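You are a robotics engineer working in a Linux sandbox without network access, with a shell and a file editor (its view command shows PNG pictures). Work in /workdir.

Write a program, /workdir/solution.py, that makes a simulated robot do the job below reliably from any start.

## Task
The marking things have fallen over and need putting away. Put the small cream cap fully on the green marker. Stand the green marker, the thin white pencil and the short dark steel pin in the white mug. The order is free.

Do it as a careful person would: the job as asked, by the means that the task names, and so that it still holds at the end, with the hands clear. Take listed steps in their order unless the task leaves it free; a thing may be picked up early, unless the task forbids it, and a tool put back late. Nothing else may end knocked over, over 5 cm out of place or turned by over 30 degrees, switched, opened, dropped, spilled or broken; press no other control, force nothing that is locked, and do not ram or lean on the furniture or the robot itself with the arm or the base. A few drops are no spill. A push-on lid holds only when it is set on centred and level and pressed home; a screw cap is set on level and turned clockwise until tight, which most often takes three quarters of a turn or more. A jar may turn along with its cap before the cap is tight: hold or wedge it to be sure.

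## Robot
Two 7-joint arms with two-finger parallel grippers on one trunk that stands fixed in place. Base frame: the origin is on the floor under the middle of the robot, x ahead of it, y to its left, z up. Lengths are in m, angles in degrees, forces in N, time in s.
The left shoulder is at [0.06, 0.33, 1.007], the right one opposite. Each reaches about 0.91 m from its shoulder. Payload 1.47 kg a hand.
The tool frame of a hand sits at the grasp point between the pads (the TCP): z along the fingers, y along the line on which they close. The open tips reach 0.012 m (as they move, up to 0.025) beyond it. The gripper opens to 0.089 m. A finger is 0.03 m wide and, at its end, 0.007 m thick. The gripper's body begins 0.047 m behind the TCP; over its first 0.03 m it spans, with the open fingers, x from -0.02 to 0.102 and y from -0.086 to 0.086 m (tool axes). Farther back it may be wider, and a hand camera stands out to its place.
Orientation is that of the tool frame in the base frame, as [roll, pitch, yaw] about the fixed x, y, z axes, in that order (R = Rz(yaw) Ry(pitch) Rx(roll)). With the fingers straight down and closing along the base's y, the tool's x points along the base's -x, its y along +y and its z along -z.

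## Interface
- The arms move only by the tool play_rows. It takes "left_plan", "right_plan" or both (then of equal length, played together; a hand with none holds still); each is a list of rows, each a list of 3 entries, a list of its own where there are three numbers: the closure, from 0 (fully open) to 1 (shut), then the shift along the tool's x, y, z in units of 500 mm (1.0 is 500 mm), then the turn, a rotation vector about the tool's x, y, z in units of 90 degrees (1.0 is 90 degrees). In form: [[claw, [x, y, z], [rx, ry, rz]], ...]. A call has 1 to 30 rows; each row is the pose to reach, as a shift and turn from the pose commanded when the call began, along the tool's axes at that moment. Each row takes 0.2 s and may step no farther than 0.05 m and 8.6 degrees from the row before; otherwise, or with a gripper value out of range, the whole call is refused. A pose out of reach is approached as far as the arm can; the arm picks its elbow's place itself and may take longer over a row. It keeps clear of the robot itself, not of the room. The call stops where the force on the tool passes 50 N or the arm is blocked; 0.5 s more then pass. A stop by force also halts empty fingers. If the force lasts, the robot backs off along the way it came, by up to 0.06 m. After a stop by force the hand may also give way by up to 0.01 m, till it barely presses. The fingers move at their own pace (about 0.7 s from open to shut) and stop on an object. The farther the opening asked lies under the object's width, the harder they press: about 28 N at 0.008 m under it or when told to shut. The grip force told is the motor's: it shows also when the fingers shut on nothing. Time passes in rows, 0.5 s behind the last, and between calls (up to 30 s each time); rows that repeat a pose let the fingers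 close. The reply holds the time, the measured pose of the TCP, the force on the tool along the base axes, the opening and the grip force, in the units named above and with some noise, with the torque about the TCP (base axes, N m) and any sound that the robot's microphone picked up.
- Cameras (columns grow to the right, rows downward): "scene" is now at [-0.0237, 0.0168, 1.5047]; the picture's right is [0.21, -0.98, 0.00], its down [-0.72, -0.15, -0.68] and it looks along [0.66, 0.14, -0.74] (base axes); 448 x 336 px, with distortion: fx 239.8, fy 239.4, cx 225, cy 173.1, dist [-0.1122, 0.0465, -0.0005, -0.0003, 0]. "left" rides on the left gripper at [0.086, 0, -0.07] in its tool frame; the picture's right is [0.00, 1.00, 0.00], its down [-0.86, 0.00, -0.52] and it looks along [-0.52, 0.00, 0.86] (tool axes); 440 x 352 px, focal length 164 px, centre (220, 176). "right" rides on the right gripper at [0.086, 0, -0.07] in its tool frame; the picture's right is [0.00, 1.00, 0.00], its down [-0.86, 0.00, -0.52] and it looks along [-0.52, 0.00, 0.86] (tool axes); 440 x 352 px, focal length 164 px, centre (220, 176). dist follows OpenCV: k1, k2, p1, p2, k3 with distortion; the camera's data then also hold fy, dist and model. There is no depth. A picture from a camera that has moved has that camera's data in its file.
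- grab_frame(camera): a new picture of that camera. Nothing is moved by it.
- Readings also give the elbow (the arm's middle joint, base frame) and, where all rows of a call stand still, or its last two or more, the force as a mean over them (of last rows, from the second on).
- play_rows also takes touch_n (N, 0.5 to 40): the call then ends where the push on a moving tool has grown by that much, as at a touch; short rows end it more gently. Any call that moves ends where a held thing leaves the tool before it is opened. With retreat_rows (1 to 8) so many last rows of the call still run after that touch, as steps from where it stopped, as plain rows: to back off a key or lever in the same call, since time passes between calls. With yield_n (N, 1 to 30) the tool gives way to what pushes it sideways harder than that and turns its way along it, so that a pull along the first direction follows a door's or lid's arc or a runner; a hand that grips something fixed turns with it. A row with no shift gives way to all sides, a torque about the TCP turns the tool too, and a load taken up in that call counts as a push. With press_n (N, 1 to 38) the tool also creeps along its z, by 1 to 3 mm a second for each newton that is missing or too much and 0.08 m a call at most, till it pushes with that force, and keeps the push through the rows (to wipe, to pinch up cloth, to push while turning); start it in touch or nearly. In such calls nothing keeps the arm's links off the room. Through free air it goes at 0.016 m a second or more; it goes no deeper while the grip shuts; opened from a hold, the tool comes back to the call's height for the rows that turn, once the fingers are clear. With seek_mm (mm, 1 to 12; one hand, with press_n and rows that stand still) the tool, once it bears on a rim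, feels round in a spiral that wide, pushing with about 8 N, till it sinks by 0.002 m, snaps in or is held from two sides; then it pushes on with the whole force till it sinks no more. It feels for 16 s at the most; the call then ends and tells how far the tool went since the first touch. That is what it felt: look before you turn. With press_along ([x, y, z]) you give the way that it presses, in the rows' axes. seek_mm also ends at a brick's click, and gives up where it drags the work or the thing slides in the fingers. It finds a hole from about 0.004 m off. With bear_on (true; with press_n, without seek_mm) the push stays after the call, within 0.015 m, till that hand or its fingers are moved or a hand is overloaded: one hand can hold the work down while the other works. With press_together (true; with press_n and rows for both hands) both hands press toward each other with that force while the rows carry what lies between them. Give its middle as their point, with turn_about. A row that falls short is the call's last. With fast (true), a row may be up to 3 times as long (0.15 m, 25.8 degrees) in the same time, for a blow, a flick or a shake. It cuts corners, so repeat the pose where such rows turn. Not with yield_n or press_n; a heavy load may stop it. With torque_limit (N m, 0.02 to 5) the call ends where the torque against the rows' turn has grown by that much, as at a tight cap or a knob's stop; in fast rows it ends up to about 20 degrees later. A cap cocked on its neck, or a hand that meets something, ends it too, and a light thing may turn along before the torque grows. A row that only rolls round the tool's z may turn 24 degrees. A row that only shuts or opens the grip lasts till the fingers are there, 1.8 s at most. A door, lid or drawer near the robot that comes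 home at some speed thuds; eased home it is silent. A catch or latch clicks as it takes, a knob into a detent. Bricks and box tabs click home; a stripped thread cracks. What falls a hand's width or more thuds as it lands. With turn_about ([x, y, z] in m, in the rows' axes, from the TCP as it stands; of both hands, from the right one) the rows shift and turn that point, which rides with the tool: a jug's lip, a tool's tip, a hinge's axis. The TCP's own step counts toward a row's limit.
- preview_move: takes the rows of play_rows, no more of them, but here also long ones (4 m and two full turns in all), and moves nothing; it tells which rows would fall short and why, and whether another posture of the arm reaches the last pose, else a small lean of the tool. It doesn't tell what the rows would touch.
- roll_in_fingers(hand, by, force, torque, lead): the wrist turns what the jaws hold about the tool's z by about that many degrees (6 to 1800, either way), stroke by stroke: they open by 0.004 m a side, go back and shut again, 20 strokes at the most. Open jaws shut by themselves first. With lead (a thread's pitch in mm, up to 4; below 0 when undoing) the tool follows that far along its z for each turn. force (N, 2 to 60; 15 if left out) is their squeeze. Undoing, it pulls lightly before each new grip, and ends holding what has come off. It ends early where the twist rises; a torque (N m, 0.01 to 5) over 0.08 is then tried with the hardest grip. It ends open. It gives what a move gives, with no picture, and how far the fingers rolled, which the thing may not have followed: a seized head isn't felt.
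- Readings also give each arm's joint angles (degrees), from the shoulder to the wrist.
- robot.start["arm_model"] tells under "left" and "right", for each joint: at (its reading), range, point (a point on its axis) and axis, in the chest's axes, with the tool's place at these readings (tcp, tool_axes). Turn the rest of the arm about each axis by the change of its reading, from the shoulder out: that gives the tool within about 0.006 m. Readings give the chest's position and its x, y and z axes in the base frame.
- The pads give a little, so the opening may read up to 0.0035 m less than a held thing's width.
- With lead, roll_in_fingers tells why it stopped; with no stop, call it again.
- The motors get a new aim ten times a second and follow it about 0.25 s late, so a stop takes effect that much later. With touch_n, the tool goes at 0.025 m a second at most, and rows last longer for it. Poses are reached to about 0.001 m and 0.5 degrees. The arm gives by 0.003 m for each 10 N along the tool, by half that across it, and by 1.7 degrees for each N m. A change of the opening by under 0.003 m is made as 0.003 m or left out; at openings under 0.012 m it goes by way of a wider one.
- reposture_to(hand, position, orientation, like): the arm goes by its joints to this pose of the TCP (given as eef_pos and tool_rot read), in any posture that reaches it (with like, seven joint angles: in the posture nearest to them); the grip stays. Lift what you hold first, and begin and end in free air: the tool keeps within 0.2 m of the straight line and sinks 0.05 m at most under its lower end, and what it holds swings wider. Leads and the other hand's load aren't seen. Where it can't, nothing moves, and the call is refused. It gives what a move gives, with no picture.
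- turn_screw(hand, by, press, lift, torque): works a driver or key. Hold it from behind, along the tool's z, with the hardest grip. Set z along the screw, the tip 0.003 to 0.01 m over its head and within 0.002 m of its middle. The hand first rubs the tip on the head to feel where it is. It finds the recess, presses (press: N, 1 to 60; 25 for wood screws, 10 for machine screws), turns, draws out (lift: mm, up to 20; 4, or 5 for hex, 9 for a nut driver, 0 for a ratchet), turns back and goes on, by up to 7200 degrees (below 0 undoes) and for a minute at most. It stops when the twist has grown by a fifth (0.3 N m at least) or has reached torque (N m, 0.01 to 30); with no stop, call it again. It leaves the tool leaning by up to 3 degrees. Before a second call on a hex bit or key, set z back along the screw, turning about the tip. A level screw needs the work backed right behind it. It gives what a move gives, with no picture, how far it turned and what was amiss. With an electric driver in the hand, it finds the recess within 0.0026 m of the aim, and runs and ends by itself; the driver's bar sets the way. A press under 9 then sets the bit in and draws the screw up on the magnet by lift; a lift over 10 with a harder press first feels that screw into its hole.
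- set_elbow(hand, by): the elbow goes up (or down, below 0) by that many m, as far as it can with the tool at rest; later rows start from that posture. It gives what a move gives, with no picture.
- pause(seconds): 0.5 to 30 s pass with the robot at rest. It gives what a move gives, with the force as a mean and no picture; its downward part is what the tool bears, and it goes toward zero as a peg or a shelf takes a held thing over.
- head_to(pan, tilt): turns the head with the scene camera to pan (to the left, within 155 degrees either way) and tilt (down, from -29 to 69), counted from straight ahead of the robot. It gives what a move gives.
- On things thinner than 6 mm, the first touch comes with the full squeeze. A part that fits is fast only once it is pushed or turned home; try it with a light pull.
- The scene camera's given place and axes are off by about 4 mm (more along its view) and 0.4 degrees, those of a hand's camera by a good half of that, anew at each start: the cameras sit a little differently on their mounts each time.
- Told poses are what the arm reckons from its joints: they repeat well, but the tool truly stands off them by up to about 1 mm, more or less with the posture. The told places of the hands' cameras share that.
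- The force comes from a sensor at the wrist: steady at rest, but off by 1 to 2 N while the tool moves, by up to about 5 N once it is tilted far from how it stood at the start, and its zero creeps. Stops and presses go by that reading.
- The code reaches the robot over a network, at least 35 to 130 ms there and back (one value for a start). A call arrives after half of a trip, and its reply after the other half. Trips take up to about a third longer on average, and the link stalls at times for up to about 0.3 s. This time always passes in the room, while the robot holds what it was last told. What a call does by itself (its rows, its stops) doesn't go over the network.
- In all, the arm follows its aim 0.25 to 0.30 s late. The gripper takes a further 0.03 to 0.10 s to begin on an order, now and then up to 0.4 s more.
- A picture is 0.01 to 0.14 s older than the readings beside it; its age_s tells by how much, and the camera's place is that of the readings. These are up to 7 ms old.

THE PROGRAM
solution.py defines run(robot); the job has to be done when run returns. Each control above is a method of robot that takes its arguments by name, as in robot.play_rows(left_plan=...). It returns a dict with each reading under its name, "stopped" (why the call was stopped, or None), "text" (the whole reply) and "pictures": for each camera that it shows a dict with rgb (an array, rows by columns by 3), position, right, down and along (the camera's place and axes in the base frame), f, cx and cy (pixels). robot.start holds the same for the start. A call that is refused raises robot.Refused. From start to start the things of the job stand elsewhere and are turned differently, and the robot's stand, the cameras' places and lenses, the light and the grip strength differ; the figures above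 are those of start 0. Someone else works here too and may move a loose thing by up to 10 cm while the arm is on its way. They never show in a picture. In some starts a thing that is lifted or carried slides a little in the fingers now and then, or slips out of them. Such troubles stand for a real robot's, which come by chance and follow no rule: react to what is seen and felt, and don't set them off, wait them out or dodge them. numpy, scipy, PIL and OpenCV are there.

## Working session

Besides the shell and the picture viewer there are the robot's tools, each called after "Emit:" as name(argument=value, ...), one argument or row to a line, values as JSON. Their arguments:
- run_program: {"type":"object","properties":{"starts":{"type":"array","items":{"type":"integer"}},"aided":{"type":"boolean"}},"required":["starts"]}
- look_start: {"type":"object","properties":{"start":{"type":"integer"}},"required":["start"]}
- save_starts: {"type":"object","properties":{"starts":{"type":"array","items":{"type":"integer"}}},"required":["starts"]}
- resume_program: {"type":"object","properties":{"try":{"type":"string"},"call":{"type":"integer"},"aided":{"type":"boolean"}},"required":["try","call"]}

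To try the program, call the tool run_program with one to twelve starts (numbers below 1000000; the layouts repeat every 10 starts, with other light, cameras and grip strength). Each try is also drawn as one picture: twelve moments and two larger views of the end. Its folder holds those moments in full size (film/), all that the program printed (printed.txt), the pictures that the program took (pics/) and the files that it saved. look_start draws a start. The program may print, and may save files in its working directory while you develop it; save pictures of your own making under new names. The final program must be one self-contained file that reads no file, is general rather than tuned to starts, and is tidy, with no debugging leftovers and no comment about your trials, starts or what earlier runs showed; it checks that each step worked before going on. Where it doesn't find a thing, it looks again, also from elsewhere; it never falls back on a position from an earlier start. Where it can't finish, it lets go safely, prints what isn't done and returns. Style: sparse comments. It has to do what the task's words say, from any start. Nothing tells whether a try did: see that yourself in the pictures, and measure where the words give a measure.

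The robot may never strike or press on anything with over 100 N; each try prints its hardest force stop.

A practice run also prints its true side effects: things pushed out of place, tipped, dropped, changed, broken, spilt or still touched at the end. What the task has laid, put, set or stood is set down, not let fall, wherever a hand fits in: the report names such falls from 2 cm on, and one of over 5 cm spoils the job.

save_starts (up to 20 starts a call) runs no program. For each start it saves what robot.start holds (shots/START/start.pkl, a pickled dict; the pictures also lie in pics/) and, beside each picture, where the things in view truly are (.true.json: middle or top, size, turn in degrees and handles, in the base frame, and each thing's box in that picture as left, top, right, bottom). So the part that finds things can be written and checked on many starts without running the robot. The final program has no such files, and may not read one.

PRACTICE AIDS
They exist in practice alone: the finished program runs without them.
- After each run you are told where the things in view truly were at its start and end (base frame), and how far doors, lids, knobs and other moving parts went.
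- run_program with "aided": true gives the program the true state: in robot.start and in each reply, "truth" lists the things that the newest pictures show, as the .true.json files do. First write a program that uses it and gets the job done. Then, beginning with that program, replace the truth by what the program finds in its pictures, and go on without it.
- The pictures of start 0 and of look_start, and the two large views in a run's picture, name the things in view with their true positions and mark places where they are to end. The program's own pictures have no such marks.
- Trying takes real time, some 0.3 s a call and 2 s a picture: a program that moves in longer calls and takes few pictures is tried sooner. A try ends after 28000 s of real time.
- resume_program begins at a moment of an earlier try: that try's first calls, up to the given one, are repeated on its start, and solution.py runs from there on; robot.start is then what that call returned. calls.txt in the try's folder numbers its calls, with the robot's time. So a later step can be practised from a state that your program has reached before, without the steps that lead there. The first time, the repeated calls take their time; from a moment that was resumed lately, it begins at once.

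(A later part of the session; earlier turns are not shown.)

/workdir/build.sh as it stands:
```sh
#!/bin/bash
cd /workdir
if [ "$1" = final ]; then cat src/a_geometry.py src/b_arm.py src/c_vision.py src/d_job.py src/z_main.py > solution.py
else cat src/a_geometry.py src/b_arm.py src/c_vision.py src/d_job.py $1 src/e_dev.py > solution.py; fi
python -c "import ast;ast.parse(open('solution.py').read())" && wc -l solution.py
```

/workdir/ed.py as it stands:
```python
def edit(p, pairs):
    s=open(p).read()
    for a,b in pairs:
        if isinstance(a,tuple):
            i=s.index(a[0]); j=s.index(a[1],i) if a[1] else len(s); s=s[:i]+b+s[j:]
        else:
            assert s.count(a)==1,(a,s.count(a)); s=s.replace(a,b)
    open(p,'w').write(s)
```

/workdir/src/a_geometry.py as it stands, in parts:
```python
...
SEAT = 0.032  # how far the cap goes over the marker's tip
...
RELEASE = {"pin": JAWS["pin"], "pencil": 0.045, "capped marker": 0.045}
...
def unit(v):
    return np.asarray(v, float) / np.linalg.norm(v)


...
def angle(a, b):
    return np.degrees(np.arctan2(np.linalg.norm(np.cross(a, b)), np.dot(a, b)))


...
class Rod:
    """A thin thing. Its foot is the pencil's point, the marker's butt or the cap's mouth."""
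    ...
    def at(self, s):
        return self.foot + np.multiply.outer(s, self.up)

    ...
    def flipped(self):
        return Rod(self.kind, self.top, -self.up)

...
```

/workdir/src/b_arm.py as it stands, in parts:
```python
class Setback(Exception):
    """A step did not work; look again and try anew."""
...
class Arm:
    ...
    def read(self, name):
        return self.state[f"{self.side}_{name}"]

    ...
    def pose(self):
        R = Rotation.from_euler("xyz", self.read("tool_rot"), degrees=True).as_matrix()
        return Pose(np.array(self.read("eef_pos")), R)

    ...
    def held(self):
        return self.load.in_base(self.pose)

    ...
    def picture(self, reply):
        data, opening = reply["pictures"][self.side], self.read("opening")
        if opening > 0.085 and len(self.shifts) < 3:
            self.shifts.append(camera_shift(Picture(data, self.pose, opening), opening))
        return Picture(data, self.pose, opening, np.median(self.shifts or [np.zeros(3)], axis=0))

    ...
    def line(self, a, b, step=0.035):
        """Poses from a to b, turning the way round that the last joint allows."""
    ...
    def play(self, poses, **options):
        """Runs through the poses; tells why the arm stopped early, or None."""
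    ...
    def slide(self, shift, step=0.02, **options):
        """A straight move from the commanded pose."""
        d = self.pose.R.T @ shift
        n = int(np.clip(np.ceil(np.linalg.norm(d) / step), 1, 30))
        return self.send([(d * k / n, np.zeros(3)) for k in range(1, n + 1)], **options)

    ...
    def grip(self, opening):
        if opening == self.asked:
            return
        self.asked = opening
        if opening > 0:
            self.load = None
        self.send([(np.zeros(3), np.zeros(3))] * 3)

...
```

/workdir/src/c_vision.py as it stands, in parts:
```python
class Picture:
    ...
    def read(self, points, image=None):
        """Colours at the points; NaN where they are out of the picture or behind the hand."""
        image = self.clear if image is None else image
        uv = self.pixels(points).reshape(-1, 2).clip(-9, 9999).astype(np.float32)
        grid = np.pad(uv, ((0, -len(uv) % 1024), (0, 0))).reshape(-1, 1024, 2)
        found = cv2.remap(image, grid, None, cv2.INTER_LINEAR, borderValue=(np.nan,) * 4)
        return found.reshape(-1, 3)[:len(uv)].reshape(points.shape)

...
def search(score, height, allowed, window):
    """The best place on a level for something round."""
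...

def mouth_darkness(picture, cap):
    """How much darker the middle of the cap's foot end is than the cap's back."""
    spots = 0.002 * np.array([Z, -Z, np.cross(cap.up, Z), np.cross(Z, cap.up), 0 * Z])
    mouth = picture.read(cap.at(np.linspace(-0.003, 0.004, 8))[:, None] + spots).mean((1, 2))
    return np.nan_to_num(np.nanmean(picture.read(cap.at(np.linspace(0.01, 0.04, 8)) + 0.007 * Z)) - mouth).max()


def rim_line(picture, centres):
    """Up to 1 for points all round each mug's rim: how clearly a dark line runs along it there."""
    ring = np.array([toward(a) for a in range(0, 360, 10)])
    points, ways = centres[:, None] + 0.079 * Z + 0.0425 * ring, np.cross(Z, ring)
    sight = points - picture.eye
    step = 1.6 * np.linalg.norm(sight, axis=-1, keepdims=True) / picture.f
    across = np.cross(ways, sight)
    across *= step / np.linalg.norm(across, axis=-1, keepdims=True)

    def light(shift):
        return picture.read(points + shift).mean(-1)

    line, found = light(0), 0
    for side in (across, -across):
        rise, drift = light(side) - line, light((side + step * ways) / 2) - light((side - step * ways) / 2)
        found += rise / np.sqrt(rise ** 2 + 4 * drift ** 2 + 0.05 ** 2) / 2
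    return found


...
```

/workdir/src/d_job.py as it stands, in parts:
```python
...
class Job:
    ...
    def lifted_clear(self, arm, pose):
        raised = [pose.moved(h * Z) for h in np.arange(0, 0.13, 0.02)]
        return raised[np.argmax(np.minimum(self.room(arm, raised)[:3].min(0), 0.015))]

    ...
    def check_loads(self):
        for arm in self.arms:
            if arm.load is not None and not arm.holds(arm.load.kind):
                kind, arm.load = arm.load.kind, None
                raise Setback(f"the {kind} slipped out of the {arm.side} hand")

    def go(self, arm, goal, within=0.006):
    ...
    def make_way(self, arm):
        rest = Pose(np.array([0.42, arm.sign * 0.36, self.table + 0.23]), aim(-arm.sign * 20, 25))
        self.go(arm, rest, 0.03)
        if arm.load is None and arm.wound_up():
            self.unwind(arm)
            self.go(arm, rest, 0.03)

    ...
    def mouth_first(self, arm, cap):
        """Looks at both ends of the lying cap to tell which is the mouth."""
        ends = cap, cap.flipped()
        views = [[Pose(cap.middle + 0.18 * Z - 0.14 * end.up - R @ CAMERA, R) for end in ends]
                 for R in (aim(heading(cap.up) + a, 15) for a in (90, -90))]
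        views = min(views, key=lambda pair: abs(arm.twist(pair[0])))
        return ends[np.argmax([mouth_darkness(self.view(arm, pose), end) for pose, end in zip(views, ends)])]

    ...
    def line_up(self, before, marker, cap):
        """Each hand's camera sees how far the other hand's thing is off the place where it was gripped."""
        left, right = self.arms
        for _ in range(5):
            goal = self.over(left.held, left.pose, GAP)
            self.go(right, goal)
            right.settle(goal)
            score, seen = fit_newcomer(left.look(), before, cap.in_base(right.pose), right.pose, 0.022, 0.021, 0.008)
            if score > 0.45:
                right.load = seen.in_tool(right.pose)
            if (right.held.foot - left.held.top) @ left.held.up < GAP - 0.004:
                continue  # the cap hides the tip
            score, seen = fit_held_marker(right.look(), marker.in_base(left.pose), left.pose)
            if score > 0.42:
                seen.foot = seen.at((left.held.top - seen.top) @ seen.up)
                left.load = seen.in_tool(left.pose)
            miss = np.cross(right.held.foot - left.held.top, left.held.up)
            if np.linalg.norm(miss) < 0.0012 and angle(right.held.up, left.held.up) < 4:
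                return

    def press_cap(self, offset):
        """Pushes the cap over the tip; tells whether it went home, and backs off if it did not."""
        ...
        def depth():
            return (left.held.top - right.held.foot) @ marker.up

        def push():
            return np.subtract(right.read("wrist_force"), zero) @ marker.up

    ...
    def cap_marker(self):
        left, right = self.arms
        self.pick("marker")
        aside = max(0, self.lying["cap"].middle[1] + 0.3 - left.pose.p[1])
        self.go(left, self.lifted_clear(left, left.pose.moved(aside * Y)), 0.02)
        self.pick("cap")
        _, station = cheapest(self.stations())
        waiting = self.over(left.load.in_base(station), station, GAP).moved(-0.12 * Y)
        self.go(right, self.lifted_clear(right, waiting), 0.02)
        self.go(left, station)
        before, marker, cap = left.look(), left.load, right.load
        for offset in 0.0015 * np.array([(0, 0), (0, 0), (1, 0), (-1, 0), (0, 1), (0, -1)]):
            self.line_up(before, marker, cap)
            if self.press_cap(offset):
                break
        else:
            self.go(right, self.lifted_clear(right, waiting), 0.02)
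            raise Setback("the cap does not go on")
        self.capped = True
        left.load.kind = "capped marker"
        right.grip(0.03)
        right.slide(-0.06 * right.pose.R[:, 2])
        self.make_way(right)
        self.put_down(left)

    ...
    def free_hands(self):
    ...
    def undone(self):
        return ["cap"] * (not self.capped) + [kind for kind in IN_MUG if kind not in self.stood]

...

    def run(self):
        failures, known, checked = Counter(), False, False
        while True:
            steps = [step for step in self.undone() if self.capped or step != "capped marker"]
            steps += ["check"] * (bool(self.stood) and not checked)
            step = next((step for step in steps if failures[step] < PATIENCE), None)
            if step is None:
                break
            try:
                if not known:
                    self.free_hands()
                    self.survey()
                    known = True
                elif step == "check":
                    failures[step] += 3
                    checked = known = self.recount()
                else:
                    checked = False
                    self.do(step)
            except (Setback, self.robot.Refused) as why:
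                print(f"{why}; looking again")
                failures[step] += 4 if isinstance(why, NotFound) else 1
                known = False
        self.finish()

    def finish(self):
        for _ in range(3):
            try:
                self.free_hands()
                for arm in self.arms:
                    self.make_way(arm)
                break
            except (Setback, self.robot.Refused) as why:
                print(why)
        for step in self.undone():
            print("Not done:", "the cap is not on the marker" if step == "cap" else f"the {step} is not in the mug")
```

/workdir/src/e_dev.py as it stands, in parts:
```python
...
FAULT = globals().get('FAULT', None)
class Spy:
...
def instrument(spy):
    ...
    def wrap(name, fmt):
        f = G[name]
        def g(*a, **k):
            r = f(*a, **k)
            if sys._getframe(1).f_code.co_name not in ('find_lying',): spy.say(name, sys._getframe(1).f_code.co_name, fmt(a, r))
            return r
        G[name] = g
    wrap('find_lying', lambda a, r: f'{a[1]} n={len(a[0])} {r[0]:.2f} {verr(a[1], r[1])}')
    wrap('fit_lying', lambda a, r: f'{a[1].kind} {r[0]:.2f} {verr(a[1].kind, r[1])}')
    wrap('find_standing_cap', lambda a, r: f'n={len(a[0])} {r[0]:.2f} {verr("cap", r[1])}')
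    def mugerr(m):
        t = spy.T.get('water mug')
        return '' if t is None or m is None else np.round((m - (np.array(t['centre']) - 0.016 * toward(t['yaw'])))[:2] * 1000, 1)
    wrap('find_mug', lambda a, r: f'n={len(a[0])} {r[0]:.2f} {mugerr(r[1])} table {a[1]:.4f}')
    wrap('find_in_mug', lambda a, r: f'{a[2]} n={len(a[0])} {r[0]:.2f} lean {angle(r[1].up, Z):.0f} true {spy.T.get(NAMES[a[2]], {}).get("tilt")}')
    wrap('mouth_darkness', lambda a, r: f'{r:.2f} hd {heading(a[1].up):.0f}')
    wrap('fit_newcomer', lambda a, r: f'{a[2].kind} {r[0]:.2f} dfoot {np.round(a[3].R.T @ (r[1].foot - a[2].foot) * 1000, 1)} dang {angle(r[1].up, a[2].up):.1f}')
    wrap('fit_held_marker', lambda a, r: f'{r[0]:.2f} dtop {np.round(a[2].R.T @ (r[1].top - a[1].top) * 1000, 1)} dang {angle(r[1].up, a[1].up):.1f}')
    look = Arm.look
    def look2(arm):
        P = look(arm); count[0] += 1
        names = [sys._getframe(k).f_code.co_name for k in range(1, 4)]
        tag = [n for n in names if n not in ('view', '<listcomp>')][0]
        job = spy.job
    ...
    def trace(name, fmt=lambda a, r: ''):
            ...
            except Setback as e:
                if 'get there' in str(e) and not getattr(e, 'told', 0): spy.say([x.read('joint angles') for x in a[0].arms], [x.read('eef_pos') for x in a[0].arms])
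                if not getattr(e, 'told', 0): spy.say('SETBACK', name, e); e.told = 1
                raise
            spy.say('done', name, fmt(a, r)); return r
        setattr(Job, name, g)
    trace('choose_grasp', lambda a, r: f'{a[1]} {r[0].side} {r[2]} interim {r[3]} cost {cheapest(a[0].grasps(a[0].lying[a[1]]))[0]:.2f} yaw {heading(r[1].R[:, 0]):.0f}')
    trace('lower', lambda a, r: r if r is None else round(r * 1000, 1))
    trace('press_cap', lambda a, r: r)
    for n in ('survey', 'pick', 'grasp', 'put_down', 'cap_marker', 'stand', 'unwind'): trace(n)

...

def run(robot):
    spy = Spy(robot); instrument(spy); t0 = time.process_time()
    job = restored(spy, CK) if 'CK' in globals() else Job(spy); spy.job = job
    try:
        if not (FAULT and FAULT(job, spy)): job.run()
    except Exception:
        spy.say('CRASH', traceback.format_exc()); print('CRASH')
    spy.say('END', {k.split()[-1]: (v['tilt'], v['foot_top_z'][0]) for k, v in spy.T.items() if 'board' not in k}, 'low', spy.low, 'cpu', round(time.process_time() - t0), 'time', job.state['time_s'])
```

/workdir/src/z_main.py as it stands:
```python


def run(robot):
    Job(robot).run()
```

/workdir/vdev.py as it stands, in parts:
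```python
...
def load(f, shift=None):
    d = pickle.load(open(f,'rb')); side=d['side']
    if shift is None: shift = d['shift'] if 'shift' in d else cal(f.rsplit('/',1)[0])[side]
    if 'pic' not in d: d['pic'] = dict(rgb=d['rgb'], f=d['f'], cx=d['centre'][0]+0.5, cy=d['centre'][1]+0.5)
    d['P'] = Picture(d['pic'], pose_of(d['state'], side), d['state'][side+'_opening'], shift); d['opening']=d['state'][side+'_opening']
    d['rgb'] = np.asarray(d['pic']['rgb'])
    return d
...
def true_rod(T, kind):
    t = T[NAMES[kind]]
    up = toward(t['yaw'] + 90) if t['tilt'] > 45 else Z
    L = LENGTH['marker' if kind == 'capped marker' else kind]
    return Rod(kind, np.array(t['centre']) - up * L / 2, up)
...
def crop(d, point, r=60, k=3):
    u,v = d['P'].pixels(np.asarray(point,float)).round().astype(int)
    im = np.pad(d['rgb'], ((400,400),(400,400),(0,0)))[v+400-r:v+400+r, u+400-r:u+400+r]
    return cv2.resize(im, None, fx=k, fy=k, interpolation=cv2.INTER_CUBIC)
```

```bash
cd /workdir && head -5 runs/040_start69/calls.txt | cut -c1-200; python - <<'EOF'
import glob,re
for run in sorted(glob.glob('runs/03[0-9]_*')+glob.glob('runs/04*')):
    L=open(run+'/log.txt').read().splitlines()
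    for i,l in enumerate(L):
        if 'SETBACK' in l and 'slipped out' in l and not any('FAULT drop' in x for x in L[max(0,i-12):i]):
            k=re.search(r'the (.*) slipped',l).group(1).split()[-1]
            nxt=[x for x in L[i:i+40] if 'MOVED' in x and k in x.split('[')[1]]
            ih=[x for x in L[max(0,i-3):i] if 'heard' in x]
            print(run[5:],l[:60],'|',(re.search(r'heard \w+',ih[-1]).group(0) if ih else ''),nxt[-1].split('->')[1][:60] if nxt else '')
EOF
```

```text
1 7.5 s play_rows
2 8.8 s play_rows
3 15.5 s play_rows
4 16.8 s play_rows
5 18.7 s play_rows
031_start59 [89] SETBACK grasp the pin slipped out of the left hand | heard None  [0.631, -0.217, 0.921] yaw 30.0 30.0 tilt 165 162 let_go st
031_start60 [45] SETBACK cap_marker the cap slipped out of the right han | heard thud  [0.54, -0.034, 0.877] yaw 67.0 76.0 tilt 96 90 go g
034_start64 [114] SETBACK stand the pin slipped out of the right hand | heard None  [0.714, -0.02, 0.921] yaw 164.0 166.0 tilt 15 19 let_go sta
034_start64 [203] SETBACK grasp the pencil slipped out of the left hand | heard None 
034_start72 [77] SETBACK put_down the capped marker slipped out of the l |  
036_start74 [357] SETBACK put_down the pin slipped out of the left hand | heard thud  [0.726, 0.015, 0.921] yaw -170.0 -175.0 tilt 168 165 let_go
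036_start76 [133] SETBACK grasp the capped marker slipped out of the rig | heard None 
036_start79 [190] SETBACK stand the pin slipped out of the left hand | heard None  [0.611, -0.219, 0.921] yaw -25.0 -30.0 tilt 165 162 let_go 
036_start80 [124] SETBACK cap_marker the marker slipped out of the left  | heard None 
037_start90 [126] SETBACK put_down the pencil slipped out of the left ha | heard None 
037_start93 [43] SETBACK cap_marker the marker slipped out of the left h | heard None 
038_start82 [116] SETBACK stand the pencil slipped out of the left hand | heard None 
038_start82 [372] SETBACK stand the pencil slipped out of the left hand | heard thud 
039_start80 [353] SETBACK grasp the pencil slipped out of the right hand | heard None 
039_start80 [427] SETBACK grasp the pencil slipped out of the right hand | heard None 
039_start80 [900] SETBACK put_down the pencil slipped out of the right h | heard None 
039_start80 [929] SETBACK grasp the pencil slipped out of the right hand | heard None 
039_start81 [569] SETBACK stand the pencil slipped out of the right hand | heard None 
039_start81 [615] SETBACK put_down the pencil slipped out of the left ha | heard None 
039_start81 [644] SETBACK stand the pencil slipped out of the left hand | heard None 
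039_start81 [717] SETBACK put_down the pencil slipped out of the left ha | heard None 
039_start81 [890] SETBACK put_down the pencil slipped out of the right h | heard thud 
040_start51 [115] SETBACK cap_marker the cap slipped out of the right ha | heard thud  [0.597, -0.024, 0.878] yaw -72.0 -48.0 tilt 115 90 g travel
040_start64 [96] SETBACK stand the pin slipped out of the right hand | heard None  [0.644, -0.009, 0.916] yaw 138.0 57.0 tilt 143 161 g travel
040_start65 [67] SETBACK press_cap the cap slipped out of the right hand |  
040_start68 [82] SETBACK grasp the pin slipped out of the right hand | heard None  [0.707, -0.109, 0.921] yaw -58.0 -58.0 tilt 15 18 let_go st
040_start69 [225] SETBACK stand the pencil slipped out of the right hand | heard None 
```

```bash
cd /workdir && sed -n '/done pick/,/does not go on/p' runs/040_start72/log.txt | head -90 | cut -c1-150
```

```text
[31] done pick 
[31] done choose_grasp cap right cap interim False cost 0.15 yaw 90
[35] find_standing_cap find n=2 0.81 err [-0.2  1.5  0.7] tilt 0 hd 0/0
[35] done choose_grasp cap right cap interim False cost 0.15 yaw 90
[38] find_standing_cap confirm n=1 0.84 err [-0.4  3.   0.7] tilt 0 hd 0/0
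[41] in hand marker cap right [-1.2  0.5 25.7] model [ 0.3  0.  24.7] tilt 0 exp 0 op 0.0149
[41] done grasp 
[41] done pick 
[43] in hand timber marker left [-38.3   0.2  15.2] model [ 2.1  0.  19.4] tilt 43 exp 33 op 0.0127
[43] in hand marker cap right [-1.1 -0.3 22.7] model [ 0.3  0.  24.7] tilt 25 exp 25 op 0.0149
[44] in hand timber marker left [-37.8   0.3  11.4] model [ 2.1  0.  19.4] tilt 40 exp 25 op 0.0127
[44] MOVED mechanical pencil [0.493, -0.011, 0.874] -> [0.495, -0.023, 0.874] yaw -90.0 -87.0 tilt 90 90 g travel
[47] fit_newcomer line_up cap 0.99 dfoot [-0.2 -0.  -0.7] dang 0.4
[48] fit_held_marker line_up 0.04 dtop [-9.2  0.  -4. ] dang 0.0
[57] done press_cap False
[59] fit_newcomer line_up cap 0.98 dfoot [ 0.   0.  -1.3] dang 0.1
[60] fit_held_marker line_up 0.04 dtop [-12.6  -0.   -2. ] dang 0.0
[69] done press_cap False
[72] fit_newcomer line_up cap 0.99 dfoot [-0.4  0.  -1. ] dang 0.7
[73] fit_held_marker line_up 0.02 dtop [-14.1  -0.   -0.9] dang 0.3
[83] done press_cap False
[85] fit_newcomer line_up cap 0.99 dfoot [-0.6 -0.  -1.3] dang 0.3
[86] fit_held_marker line_up 0.06 dtop [-10.7  -0.   -4.8] dang 0.0
[94] done press_cap False
[96] fit_newcomer line_up cap 0.98 dfoot [-0.8  0.  -0.7] dang 0.1
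[97] fit_held_marker line_up 0.02 dtop [-17.3  -0.    1.3] dang 1.5
[106] done press_cap False
[110] fit_newcomer line_up cap 0.99 dfoot [-0.1 -0.  -0.7] dang 0.0
[111] fit_held_marker line_up 0.03 dtop [-6.4  0.  -4. ] dang 1.3
[120] done press_cap False
[121] SETBACK cap_marker the cap does not go on
[160] done pick 
[161] done choose_grasp cap right cap interim False cost 0.25 yaw 45
[165] find_standing_cap find n=2 0.74 err [1.6 1.6 1.1] tilt 0 hd 0/-60
[165] done choose_grasp cap right cap interim False cost 0.25 yaw 45
[168] find_standing_cap confirm n=1 0.71 err [1.8 1.8 1.1] tilt 0 hd 0/-60
[171] in hand marker cap right [-3.2 -0.5 26.4] model [-0.5  0.  25.6] tilt 0 exp 0 op 0.0152
[171] done grasp 
[171] done pick 
[177] fit_newcomer line_up cap 0.99 dfoot [-0.9 -0.  -0. ] dang 0.0
[178] fit_held_marker line_up 0.61 dtop [-5.1  0.   0.2] dang 1.7
[180] fit_newcomer line_up cap 0.99 dfoot [-1.4  0.  -0. ] dang 0.0
[181] fit_held_marker line_up 0.60 dtop [-5.7  0.   0.2] dang 2.8
[189] heard snap stop 
[196] done press_cap True
[202] done lower 4.6
[204] done put_down 
[204] done cap_marker 
[204] done choose_grasp pin left pin interim False cost 0.24 yaw -1
[206] fit_lying <genexpr> pin 0.90 err [1.3 0.6 0.6] tilt 90 hd -1/0
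[206] fit_lying <genexpr> pin 0.41 err [101.9 120.9   0.6] tilt 90 hd 160/0
[206] find_lying find pin n=1 0.90 err [1.3 0.6 0.6] tilt 90 hd -1/0
[206] done choose_grasp pin left pin interim False cost 0.24 yaw -1
[210] fit_lying confirm pin 0.96 err [-0.5  0.2  0.6] tilt 90 hd 0/0
[212] done lower -1.0
[214] fit_lying confirm pin 0.86 err [-5.5  0.1  0.6] tilt 90 hd 1/0
[216] in hand steel pin left [-44.9   0.8  21.7] model [-43.6   0.   20.9] tilt 90 exp 90 op 0.0099
[216] done grasp 
[216] done pick 
[221] find_mug locate_mug n=1 0.66 [-0.9  0.7] table 0.8706
[222] FAULT drop pin [0.711 0.075 1.078]
[223] heard thud stop 
[223] MOVED steel pin [0.716, 0.068, 1.028] -> [0.718, 0.061, 0.921] yaw -163.0 -163.0 tilt 13 13 g travel
[224] SETBACK stand the pin slipped out of the left hand
[241] find_mug survey n=6 0.51 [-2.6 -0.2] table 0.8706
[241] fit_lying <genexpr> capped marker 0.43 err [-16.4  10.    0.6] tilt 90 hd 150/-30
[241] fit_lying <genexpr> capped marker 0.66 err [0.6 0.5 0.6] tilt 90 hd -30/-30
[241] fit_lying <genexpr> capped marker 0.05 err [-184.4  -56.5    0.6] tilt 90 hd 93/-30
[241] fit_lying <genexpr> capped marker 0.06 err [-181.3  -33.4    0.6] tilt 90 hd -98/-30
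[241] find_lying find capped marker n=6 0.72 err [0.6 0.5 0.6] tilt 90 hd -30/-30
[241] fit_lying <genexpr> pencil 0.73 err [2.8 0.7 0.3] tilt 90 hd 3/3
[241] fit_lying <genexpr> pencil 0.57 err [16.3  1.2  0.3] tilt 90 hd -177/3
[241] fit_lying <genexpr> pencil 0.09 err [9.900e+01 4.763e+02 3.000e-01] tilt 90 hd 5/3
[241] fit_lying <genexpr> pencil 0.11 err [3.850e+01 4.768e+02 3.000e-01] tilt 90 hd 172/3
[241] fit_lying <genexpr> pencil 0.21 err [-8.35e+01  4.73e+02  3.00e-01] tilt 90 hd -2/3
[241] fit_lying <genexpr> pencil 0.20 err [-7.100e+01  4.741e+02  3.000e-01] tilt 90 hd 177/3
[241] fit_lying <genexpr> pencil 0.21 err [-8.35e+01  4.73e+02  3.00e-01] tilt 90 hd -2/3
[241] fit_lying <genexpr> pencil 0.20 err [-7.100e+01  4.741e+02  3.000e-01] tilt 90 hd 177/3
[241] find_lying find pencil n=6 0.77 err [2.8 0.7 0.3] tilt 90 hd 3/3
[241] fit_lying <genexpr> pin 0.30 err [-273.   130.1  -45.4] tilt 13 hd 2/-73
[241] fit_lying <genexpr> pin 0.26 err [-115.8  322.3  -45.4] tilt 13 hd 90/-73
[241] fit_lying <genexpr> pin 0.27 err [  32.5 -223.5  -45.4] tilt 13 hd 87/-73
[241] fit_lying <genexpr> pin 0.25 err [-65.5 129.9 -45.4] tilt 13 hd -2/-73
[241] find_lying find pin n=6 0.42 err [-273.   130.1  -45.4] tilt 13 hd 2/-73
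[248] find_mug locate_mug n=3 0.66 [-0.2  1. ] table 0.8706
[248] find_in_mug look_in_mug pin n=3 0.29 lean 8 true 13
[248] done survey 
[248] done choose_grasp pencil left pencil interim False cost 0.22 yaw 3
[250] fit_lying <genexpr> pencil 0.87 err [-0.2  0.3  0.3] tilt 90 hd 3/3
[250] fit_lying <genexpr> pencil 0.64 err [15.   0.9  0.3] tilt 90 hd -178/3
```

```bash
cd /workdir && for r in runs/03[0-7]_* runs/040*; do echo "$r $(grep -E "fit_held_marker|press_cap|fit_newcomer line_up" $r/log.txt | awk '{if ($2=="fit_held_marker") printf "m%s ",$4; else if ($2=="fit_newcomer") printf "c%s ",$5; else printf "%s ",$4}')"; done | grep -E "m0\.[0-3]|m-|c0\.[0-5]|False" | cut -c6-260; echo; cat runs/03[0-7]_*/log.txt runs/040*/log.txt | grep fit_held_marker | awk '{print substr($4,1,3)}' | sort | uniq -c | tr '\n' ' '
```

```text
031_start62 c0.98 m0.35 c0.99 m0.36 True 
034_start65 c0.43 m0.64 c0.96 m0.77 c0.94 m0.77 c0.92 m0.67 c0.90 m0.79 c0.91 m0.71 False c0.88 m0.57 c0.90 m0.68 c0.92 m0.78 c0.77 m0.40 c0.72 m0.11 False c0.66 m0.39 c0.70 m0.39 c0.78 m0.07 c0.76 m0.41 c0.78 m0.72 False 
037_start93 c0.71 m0.67 c0.63 m0.66 c0.59 m0.65 c0.56 m0.64 c0.64 m0.70 True 
040_start51 c0.99 m0.79 False c0.93 m0.80 False c0.89 m0.75 False c0.88 m0.80 c0.89 m0.78 c0.89 m0.61 c0.89 m0.76 c0.96 m0.75 False c0.90 m0.73 c0.90 m0.82 c0.88 m0.80 c0.84 m0.73 c0.86 m0.54 False c0.82 m0.80 False c0.92 m0.80 True 
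040_start53 c0.98 m0.73 c0.98 m0.79 False c0.96 m0.43 c0.96 m0.54 False c0.96 m0.42 False c0.93 m0.50 c0.91 m0.50 c0.92 m0.44 c0.92 m0.57 c0.93 m0.38 False c0.90 m0.67 c0.88 m0.58 c0.88 c0.92 m0.79 True 
040_start65 c0.99 m0.60 c0.44 m0.61 the c0.98 m0.69 True 
040_start69 c0.41 m0.67 c0.87 m0.80 c0.80 m0.76 True 
040_start72 c0.99 m0.04 False c0.98 m0.04 False c0.99 m0.02 False c0.99 m0.06 False c0.98 m0.02 False c0.99 m0.03 False c0.99 m0.61 c0.99 m0.60 True 

      7 0.0       1 0.1       5 0.3       6 0.4      30 0.5      43 0.6      73 0.7      17 0.8 
```

```bash
cd /workdir && python - <<'EOF'
import glob,re, numpy as np
for run in sorted(glob.glob('runs/03[0-7]_*')+glob.glob('runs/04*')):
    L=open(run+'/log.txt').read().splitlines(); out=[]
    for i,l in enumerate(L):
        m=re.match(r'\[(\d+)\] in hand (\w+ \w+) (\w+) \[(.*?)\] model (\[.*?\]|None) tilt (\d+) exp (\d+) op (.*)',l)
        if m and m[5]!='None' and float(m[8])>0.005 and not any('FAULT drop' in x for x in L[max(0,i-3):i]):
            a,b=np.array(m[4].split(),float),np.array(m[5][1:-1].split(),float)
            if 7<np.linalg.norm(a-b): out.append(f'{m[1]}:{m[2].split()[1]} {np.round(a-b).astype(int).tolist()} t{m[6]}/{m[7]}')
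    if out: print(run[5:],'; '.join(out[:4]))
EOF
```

```text
031_start62 48:cap [0, 2, 19] t24/27
034_start65 594:pin [10, 0, 0] t90/90
036_start79 189:pin [3, -2, 27] t95/90
040_start72 43:marker [-40, 0, -4] t43/33; 44:marker [-40, 0, -8] t40/25
```

```bash
cd /workdir && sed -n '/^\[115\]/,/^\[460\]/p' runs/040_start51/log.txt | grep -v -E "genexpr|find_lying find (marker|pencil|pin)|fit_held|done lower|find_mug" | cut -c1-140 | head -120
```

```text
[115] heard thud stop stopped in row 4 (right hand): the held thing left the tool; the commanded pose is now the measured one
[115] in hand marker cap right [-12.7  64.5 185.8] model [ 0.1  0.  24.9] tilt 115 exp 25 op 0.0
[115] SETBACK cap_marker the cap slipped out of the right hand
[116] MOVED marker cap [0.584, -0.037, 0.889] -> [0.597, -0.024, 0.878] yaw -72.0 -48.0 tilt 115 90 g travel
[121] done put_down 
[138] find_standing_cap find n=6 0.20 err [177.1 342.2  20.2] tilt 90 hd 0/42
[138] find_lying find cap n=6 0.70 err [ 1.398e+02  3.287e+02 -3.000e-01] tilt 90 hd -5/42
[138] done survey 
[138] done choose_grasp marker left marker interim False cost 0.18 yaw 0
[140] done choose_grasp marker left marker interim False cost 0.18 yaw 0
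[144] fit_lying confirm marker 0.81 err [0.  0.4 1.2] tilt 90 hd -0/0
[148] fit_lying confirm marker 0.77 err [-0.7  0.5  1.3] tilt 90 hd -0/0
[150] done grasp 
[150] done pick 
[151] done choose_grasp cap right cap interim True cost 9.20 yaw -5
[153] find_standing_cap find n=1 0.00 
[153] find_lying find cap n=1 0.00 
[153] SETBACK pick the cap is not where it seemed to be
[160] done put_down 
[176] find_standing_cap find n=6 0.19 err [ 50.2 344.8  20.3] tilt 90 hd 0/42
[176] find_lying find cap n=6 0.54 err [ 6.530e+01  3.297e+02 -2.000e-01] tilt 90 hd 3/42
[176] done survey 
[176] done choose_grasp marker left marker interim False cost 0.18 yaw 0
[178] done choose_grasp marker left marker interim False cost 0.18 yaw 0
[183] fit_lying confirm marker 0.84 err [-0.7  0.2  1.3] tilt 90 hd -0/0
[187] fit_lying confirm marker 0.78 err [-1.2  0.2  1.2] tilt 90 hd -1/0
[189] done grasp 
[189] done pick 
[190] done choose_grasp cap right cap interim True cost 7.50 yaw 3
[192] find_standing_cap find n=1 0.19 err [-65.1 295.3  20.2] tilt 90 hd 0/42
[192] find_lying find cap n=1 0.00 
[192] SETBACK pick the cap is not where it seemed to be
[199] done put_down 
[215] find_standing_cap find n=6 0.20 err [-229.7   22.1   20.2] tilt 90 hd 0/42
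[215] find_lying find cap n=6 0.47 err [ 4.3  1.2 -0.3] tilt 90 hd 35/42
[215] done survey 
[215] done choose_grasp marker left marker interim False cost 0.18 yaw -1
[217] done choose_grasp marker left marker interim False cost 0.18 yaw -0
[222] fit_lying confirm marker 0.83 err [-0.5 -0.7  0.2] tilt 90 hd 1/0
[226] fit_lying confirm marker 0.81 err [-0.7 -0.2  0.2] tilt 90 hd -1/0
[228] done grasp 
[228] done pick 
[229] done choose_grasp cap right pin interim True cost 1.66 yaw -1
[231] done choose_grasp cap right pin interim True cost 1.66 yaw -0
[235] fit_lying confirm pin 0.92 err [-0.2 -0.9  0.7] tilt 90 hd -1/0
[239] fit_lying confirm pin 0.78 err [-0.5 -0.4  0.6] tilt 90 hd -2/0
[240] MOVED marker cap [0.597, -0.024, 0.878] -> [0.607, -0.047, 0.877] yaw -48.0 -74.0 tilt 90 90 grasp g
[241] in hand steel pin right [ 8.  -0.7 21.1] model [ 8.9  0.  20.8] tilt 90 exp 90 op 0.0099
[241] done grasp 
[246] done put_down 
[246] done choose_grasp cap right cap interim False cost 0.29 yaw 35
[248] find_standing_cap find n=1 0.20 err [-22.8   4.1  21.1] tilt 90 hd 0/16
[248] find_lying find cap n=1 0.62 err [ 2.4 -0.1  0.6] tilt 90 hd 16/16
[250] mouth_darkness mouth_first 0.59 hd 16
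[252] mouth_darkness mouth_first 0.34 hd -164
[252] done choose_grasp cap right cap interim True cost 1.63 yaw 16
[256] fit_lying confirm cap 0.70 err [4.4 0.2 0.6] tilt 90 hd 14/16
[260] fit_lying confirm cap 0.85 err [ 1. -0.  0.] tilt 90 hd 14/16
[262] in hand marker cap right [20.5  0.2 17.4] model [22.3  0.  18.8] tilt 90 exp 90 op 0.0153
[262] done grasp 
[266] MOVED marker cap [0.559, -0.046, 0.879] -> [0.558, -0.043, 0.877] yaw -60.0 -60.0 tilt 90 90 put_down g
[267] done put_down 
[267] done choose_grasp cap right cap interim False cost 0.18 yaw 30
[269] find_standing_cap find n=1 0.20 err [-85.6 -64.3  20.5] tilt 90 hd 0/30
[269] find_lying find cap n=1 0.95 err [ 0.3 -0.6  0. ] tilt 90 hd 29/30
[271] mouth_darkness mouth_first 0.60 hd 29
[273] mouth_darkness mouth_first 0.34 hd -151
[273] done choose_grasp cap right cap interim False cost 0.18 yaw 29
[276] fit_lying confirm cap 0.39 err [-1.3 -1.7  0. ] tilt 90 hd 29/30
[280] fit_lying confirm cap 0.65 err [-0.9 -1.   0.1] tilt 90 hd 30/30
[282] in hand marker cap right [-13.1   0.   19. ] model [-11.8   0.   18.9] tilt 91 exp 90 op 0.0148
[282] done grasp 
[282] done pick 
[290] fit_newcomer line_up cap 0.99 dfoot [-1.  -0.   0.4] dang 0.2
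[296] done press_cap False
[298] fit_newcomer line_up cap 0.93 dfoot [-1.7 -0.   0.3] dang 2.0
[304] done press_cap False
[307] fit_newcomer line_up cap 0.89 dfoot [ 0.1 -0.  -0.1] dang 3.2
[313] done press_cap False
[316] fit_newcomer line_up cap 0.88 dfoot [ 1.7  0.  -1.3] dang 0.3
[319] fit_newcomer line_up cap 0.89 dfoot [ 0.1  0.  -1.9] dang 4.2
[324] fit_newcomer line_up cap 0.89 dfoot [-1.3  0.   0.7] dang 0.8
[327] fit_newcomer line_up cap 0.89 dfoot [ 1.7 -0.  -0.6] dang 1.1
[330] fit_newcomer line_up cap 0.96 dfoot [ 0.3 -0.  -0. ] dang 0.0
[337] done press_cap False
[339] fit_newcomer line_up cap 0.90 dfoot [-0.   0.  -1.3] dang 0.0
[343] fit_newcomer line_up cap 0.90 dfoot [ 1.3 -0.   1.2] dang 0.5
[346] fit_newcomer line_up cap 0.88 dfoot [-0.9  0.   1.1] dang 7.8
[350] fit_newcomer line_up cap 0.84 dfoot [-2.2 -0.  -2.7] dang 5.5
[353] fit_newcomer line_up cap 0.86 dfoot [-1.7  0.   0.4] dang 0.5
[359] done press_cap False
[361] fit_newcomer line_up cap 0.82 dfoot [-1.3 -0.  -0.7] dang 0.8
[367] done press_cap False
[368] SETBACK cap_marker the cap does not go on
[374] done put_down 
[380] done put_down 
[397] find_standing_cap find n=6 0.23 err [-172.7  322.6   20.6] tilt 90 hd 0/-90
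[397] find_lying find cap n=6 0.46 err [ 3.6 -2.7  0.1] tilt 90 hd 89/-90
[397] done survey 
[397] done choose_grasp marker left marker interim False cost 0.18 yaw 0
[399] done choose_grasp marker left marker interim False cost 0.18 yaw 0
[404] fit_lying confirm marker 0.85 err [-0.2 -0.6 -0.4] tilt 90 hd 0/0
[408] fit_lying confirm marker 0.80 err [ 0.  -0.3  0.2] tilt 90 hd 0/0
[410] done grasp 
[410] done pick 
[411] done choose_grasp cap right cap interim False cost 0.24 yaw 89
[413] find_standing_cap find n=1 0.46 err [61.2 71.1 21.2] tilt 90 hd 0/-90
[413] find_lying find cap n=1 0.97 err [ 1.7 -3.7  0.7] tilt 90 hd 92/-90
[415] mouth_darkness mouth_first 1.00 hd 92
[417] mouth_darkness mouth_first 0.72 hd -88
[417] done choose_grasp cap right cap interim False cost 0.25 yaw 92
[420] fit_lying confirm cap 0.67 err [ 3.  -1.   0.7] tilt 90 hd 93/-90
[424] fit_lying confirm cap 0.48 err [ 2.1 -0.5  0.1] tilt 90 hd 89/-90
[426] in hand marker cap right [-8.5 -1.1 18.8] model [-12.6   0.   18.7] tilt 90 exp 90 op 0.0153
[426] done grasp 
[426] done pick 
[433] in hand timber marker left [-1.8 -0.2 19.7] model [ 2.2  0.  19.5] tilt 25 exp 25 op 0.0127
[434] fit_newcomer line_up cap 0.92 dfoot [ 0.   0.  -0.6] dang 0.1
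[445] heard snap stop 
[451] done press_cap True
```

```bash
cd /workdir && cat > t23.py <<'EOF'
from vdev import *
fs=sorted(glob.glob('runs/0[34]*/p*_mouth_first.pkl')); rows=[]
for a,b in zip(fs[::2],fs[1::2]):
    A,B=load(a),load(b); cap=Rod('cap',*A['rods']['cap']); t=true_rod(A['truth'],'cap'); ends=[cap,cap.flipped()]
    ims=[]; sc=[]
    for d,e in zip((A,B),ends):
        im=crop(d,e.at(0.012),17,5).copy(); ims.append(im); sc.append(round(float(mouth_darkness(d['P'],e)),2))
    if cap.up@t.up>0: ims,sc=ims[::-1],sc[::-1]
    print(a,sc); rows.append(np.hstack(ims))
while len(rows)%4: rows.append(0*rows[0])
cv2.imwrite('v/a.png',np.vstack([np.hstack(rows[i:i+4]) for i in range(0,len(rows),4)])[...,::-1])
EOF
python t23.py
```

```text
runs/031_start57/p023_mouth_first.pkl [1.1, 0.67]
runs/031_start60/p027_mouth_first.pkl [0.66, 0.9]
runs/034_start65/p026_mouth_first.pkl [0.8, 1.17]
runs/035_start65/p014_mouth_first.pkl [0.73, 1.27]
runs/040_start51/p062_mouth_first.pkl [0.34, 0.59]
runs/040_start51/p067_mouth_first.pkl [0.34, 0.6]
runs/040_start51/p110_mouth_first.pkl [1.0, 0.72]
runs/040_start65/p031_mouth_first.pkl [0.05, 0.74]
runs/040_start65/p036_mouth_first.pkl [1.05, 0.78]
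runs/040_start69/p036_mouth_first.pkl [1.12, 0.58]
```

View /workdir/v/a.png

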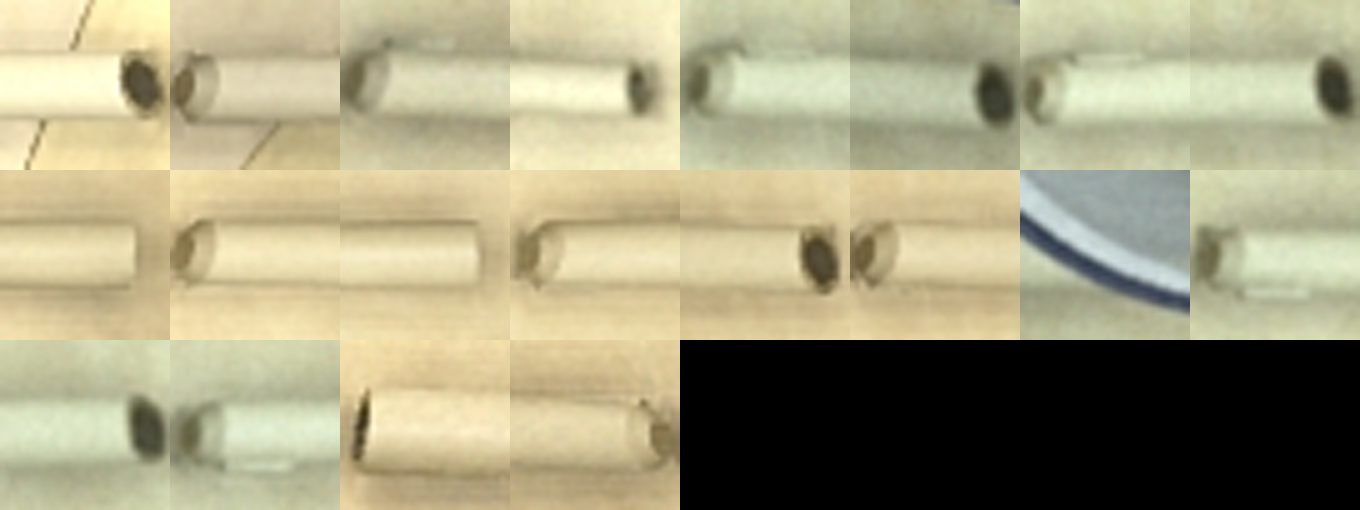

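```bash
cd /workdir && cat > t24.py <<'EOF'
from vdev import *
fs=sorted(glob.glob('runs/0[34]*/p*_mouth_first.pkl'))
def md(picture, cap, r, side):
    across=np.cross(cap.up,Z); spots = r * np.array([Z, -Z, across, -across, 0 * Z])
    at=cap.at(np.linspace(-0.003, 0.004, 8))[:,None,None]+np.array(side)[:,None,None]*across+spots
    mouth = picture.read(at).mean((-1,-2))
    return np.nan_to_num(np.nanmean(picture.read(cap.at(np.linspace(0.01, 0.04, 8)) + 0.007 * Z)) - mouth).max()
for a,b in zip(fs[::2],fs[1::2]):
    A,B=load(a),load(b); cap=Rod('cap',*A['rods']['cap']); ends=[cap,cap.flipped()]
    print(a[5:22],[round(float(unit(d['P'].eye-e.foot)@-e.up),2) for d,e in zip((A,B),ends)],*[[round(float(md(d['P'],e,r,s)),2) for d,e in zip((A,B),ends)] for r,s in ((0.002,[0]),(0.002,[-.002,0,.002]),(0.003,[-.002,-.001,0,.001,.002]),(0.0038,[-.002,-.001,0,.001,.002]))])
EOF
python t24.py
```

```text
031_start57/p023_ [0.54, 0.54] [1.1, 0.67] [1.1, 0.67] [1.09, 0.6] [1.02, 0.56]
031_start60/p027_ [0.45, 0.54] [0.9, 0.66] [0.91, 0.69] [0.88, 0.64] [0.83, 0.59]
034_start65/p026_ [0.53, 0.54] [1.17, 0.8] [1.17, 0.8] [1.11, 0.72] [1.05, 0.63]
035_start65/p014_ [0.53, 0.52] [1.27, 0.73] [1.27, 0.75] [1.24, 0.68] [1.15, 0.59]
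040_start51/p062_ [0.53, -0.13] [0.59, 0.34] [0.65, 0.34] [0.58, 0.33] [0.51, 0.33]
040_start51/p067_ [0.53, 0.03] [0.6, 0.34] [0.6, 0.34] [0.57, 0.33] [0.51, 0.33]
040_start51/p110_ [0.52, 0.53] [1.0, 0.72] [1.02, 0.72] [1.02, 0.65] [1.0, 0.62]
040_start65/p031_ [0.53, 0.54] [0.05, 0.74] [0.07, 0.74] [0.06, 0.69] [0.05, 0.62]
040_start65/p036_ [0.53, 0.54] [1.05, 0.78] [1.09, 0.79] [1.04, 0.73] [1.0, 0.66]
040_start69/p036_ [0.54, 0.21] [0.58, 1.12] [0.59, 1.12] [0.56, 1.01] [0.5, 0.89]
```

```bash
cd /workdir && python - <<'EOF'
from ed import edit
edit('src/c_vision.py', [(("def mouth_darkness(", "def rim_line("),
'''def mouth_sign(picture, cap):
    """Above 0 if the cap's foot end shows the dark mouth, below 0 for the lesser spot of its closed end, else 0."""
    across = np.cross(cap.up, Z)
    middles = cap.at(np.linspace(-0.003, 0.004, 8))[:, None] + np.linspace(-0.002, 0.002, 5)[:, None] * across
    end = picture.read(middles[:, :, None] + 0.0038 * np.array([Z, -Z, across, -across, 0 * Z])).mean((2, 3))
    back = picture.read(cap.at(np.linspace(0.01, 0.04, 8)) + 0.007 * Z).mean()
    darkness = np.nan_to_num(back - end).max()
    return darkness - 0.75 if darkness > 0.42 else 0


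''')])
edit('src/d_job.py', [("[mouth_darkness(self.view", "[mouth_sign(self.view"),
('''        """Each hand's camera sees how far the other hand's thing is off the place where it was gripped."""''',
 '''        """Each hand's camera sees how far the other hand's thing is off; tells whether the marker's tip was seen."""'''),
('''            if score > 0.42:
                seen.foot''','''            if score < 0.15:
                return False
            if score > 0.42:
                seen.foot'''),
('''angle(right.held.up, left.held.up) < 4:
                return
''','''angle(right.held.up, left.held.up) < 4:
                break
        return True
'''),
(("        for offset in 0.0015 * np.array([(0, 0), (0, 0)", "        left.load.kind = \"capped marker\""),
'''        for offset in 0.0015 * np.array([(0, 0), (0, 0), (1, 0), (-1, 0), (0, 1), (0, -1)]):
            if self.capped or not self.line_up(before, marker, cap):
                break
            self.capped = self.press_cap(offset)
        if not self.capped:
            self.go(right, self.lifted_clear(right, waiting), 0.02)
            raise Setback("the cap did not go on")
''')])
edit('src/e_dev.py', [("wrap('mouth_darkness'", "wrap('mouth_sign'"), ("if sys._getframe(1).f_code.co_name not in ('find_lying',)", "if sys._getframe(1).f_code.co_name not in ('find_lying', '<genexpr>', '<listcomp>') or name == 'mouth_sign'")])
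EOF
sed -n '/def press_cap/,/def holding/p' src/d_job.py; ./build.sh /tmp/none.py
```

```text
    def press_cap(self, offset):
        """Pushes the cap over the tip; tells whether it went home, and backs off if it did not."""
        left, right = self.arms
        marker = left.held
        goal = self.over(marker, left.pose, 0.006)
        right.settle(goal.moved(goal.R[:, 1] * offset[0] + left.pose.R[:, 1] * offset[1]))
        start, zero = right.pose, right.read("wrist_force")

        def depth():
            return (left.held.top - right.held.foot) @ marker.up

        def push():
            return np.subtract(right.read("wrist_force"), zero) @ marker.up

        right.slide(-(0.006 + SEAT - 0.003) * marker.up, 0.003, touch_n=4)
        home = "snap" in right.heard
        if depth() > SEAT - 0.012 or push() < 2:
            for _ in range(14):
                if push() > (10 if home else 24) or depth() > SEAT + 0.012 or (push() > 5 and depth() < SEAT - 0.012):
                    break
                right.slide(-(0.0015 if home else 0.003) * marker.up)
                home = home or "snap" in right.heard
        home = home or (push() > 20 and abs(depth() - SEAT) < 0.003)
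        if not home:
            right.play(right.line(right.pose, start, 0.008))
        for _ in range(12):
            if not home or push() < 2:
                break
            right.slide(np.clip(push() * 0.0004, 0.001, 0.004) * marker.up)
        self.check_loads()
        return home

    def cap_marker(self):
        left, right = self.arms
        self.pick("marker")
        aside = max(0, self.lying["cap"].middle[1] + 0.3 - left.pose.p[1])
        self.go(left, self.lifted_clear(left, left.pose.moved(aside * Y)), 0.02)
        self.pick("cap")
        _, station = cheapest(self.stations())
        waiting = self.over(left.load.in_base(station), station, GAP).moved(-0.12 * Y)
        self.go(right, self.lifted_clear(right, waiting), 0.02)
        self.go(left, station)
        before, marker, cap = left.look(), left.load, right.load
        for offset in 0.0015 * np.array([(0, 0), (0, 0), (1, 0), (-1, 0), (0, 1), (0, -1)]):
            if self.capped or not self.line_up(before, marker, cap):
                break
            self.capped = self.press_cap(offset)
        if not self.capped:
            self.go(right, self.lifted_clear(right, waiting), 0.02)
            raise Setback("the cap did not go on")
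        left.load.kind = "capped marker"
        right.grip(0.03)
        right.slide(-0.06 * right.pose.R[:, 2])
        self.make_way(right)
        self.put_down(left)

    # ---- standing things in the mug

    def holding(self, arm, rod, R):
1504 solution.py
```

```bash
cd /workdir && python - <<'EOF'
from ed import edit
edit('src/c_vision.py', [("((0, -len(uv) % 1024), (0, 0))", "((0, 1024 - len(uv) % 1024), (0, 0))")])
edit('src/d_job.py', [
('''        """Pushes the cap over the tip; tells whether it went home, and backs off if it did not."""''','''        """Pushes the cap over the tip till it snaps or seats, and backs off if it does neither."""'''),
(("        home = \"snap\" in right.heard\n", "    def cap_marker"),
'''        snapped = "snap" in right.heard
        if depth() > SEAT - 0.012 or push() < 2:
            for _ in range(14):
                astray = depth() > SEAT + 0.012 or (push() > 5 and depth() < SEAT - 0.012)
                if astray or push() > (10 if snapped else 24):
                    break
                right.slide(-(0.0015 if snapped else 0.003) * marker.up)
                snapped = snapped or "snap" in right.heard
        self.capped = snapped or (push() > 20 and abs(depth() - SEAT) < 0.003)
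        if not self.capped:
            right.play(right.line(right.pose, start, 0.008))
        for _ in range(12):
            if not self.capped or push() < 2:
                break
            right.slide(np.clip(push() * 0.0004, 0.001, 0.004) * marker.up)
        self.check_loads()

'''),
("            self.capped = self.press_cap(offset)\n", "            self.press_cap(offset)\n"),
(("    def finish(self):", "        for step in self.undone():"),
'''    def finish(self):
        for _ in range(3):
            with suppress(Setback, self.robot.Refused):
                self.free_hands()
        for arm in self.arms:
            with suppress(Setback, self.robot.Refused):
                if arm.load is not None:  # no free place was reached: straight down to the first touch
                    arm.slide((self.table - arm.pose.p[2]) * Z, 0.01, touch_n=3)
                    arm.grip(RELEASE["pencil"])
                    arm.slide(0.1 * Z)
                self.make_way(arm)
'''),
("                known = False\n        self.finish()\n", "                known = False\n"),
("    def run(self):\n", "    def work(self):\n"),
])
open('src/z_main.py','w').write('''

def run(robot):
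    job = Job(robot)
    try:
        job.work()
    finally:
        job.finish()
''')
edit('src/e_dev.py', [("if not (FAULT and FAULT(job, spy)): job.run()", "if not (FAULT and FAULT(job, spy)): job.work(); job.finish()"), ("trace('press_cap', lambda a, r: r)", "trace('press_cap', lambda a, r: a[0].capped)")])
EOF
cat > sm.sh <<'EOF'
#!/bin/bash
for r in runs/$1_start*; do echo "${r#runs/} $(grep END $r/log.txt | sed -E "s/.*END//; s/'(plate|mug)': \([^)]*\),?//g; s/[{}' ]//g; s/low/ low /; s/cpu.*//")  $(grep -c 'press_cap False' $r/log.txt)"; grep -E "SETBACK|REFUSED|force|blocked|CRASH|thud" $r/log.txt | cut -c1-120 | sed 's/^/     /' | head -8; done
EOF
chmod +x sm.sh; ./build.sh /tmp/none.py
```

```text
1505 solution.py
```

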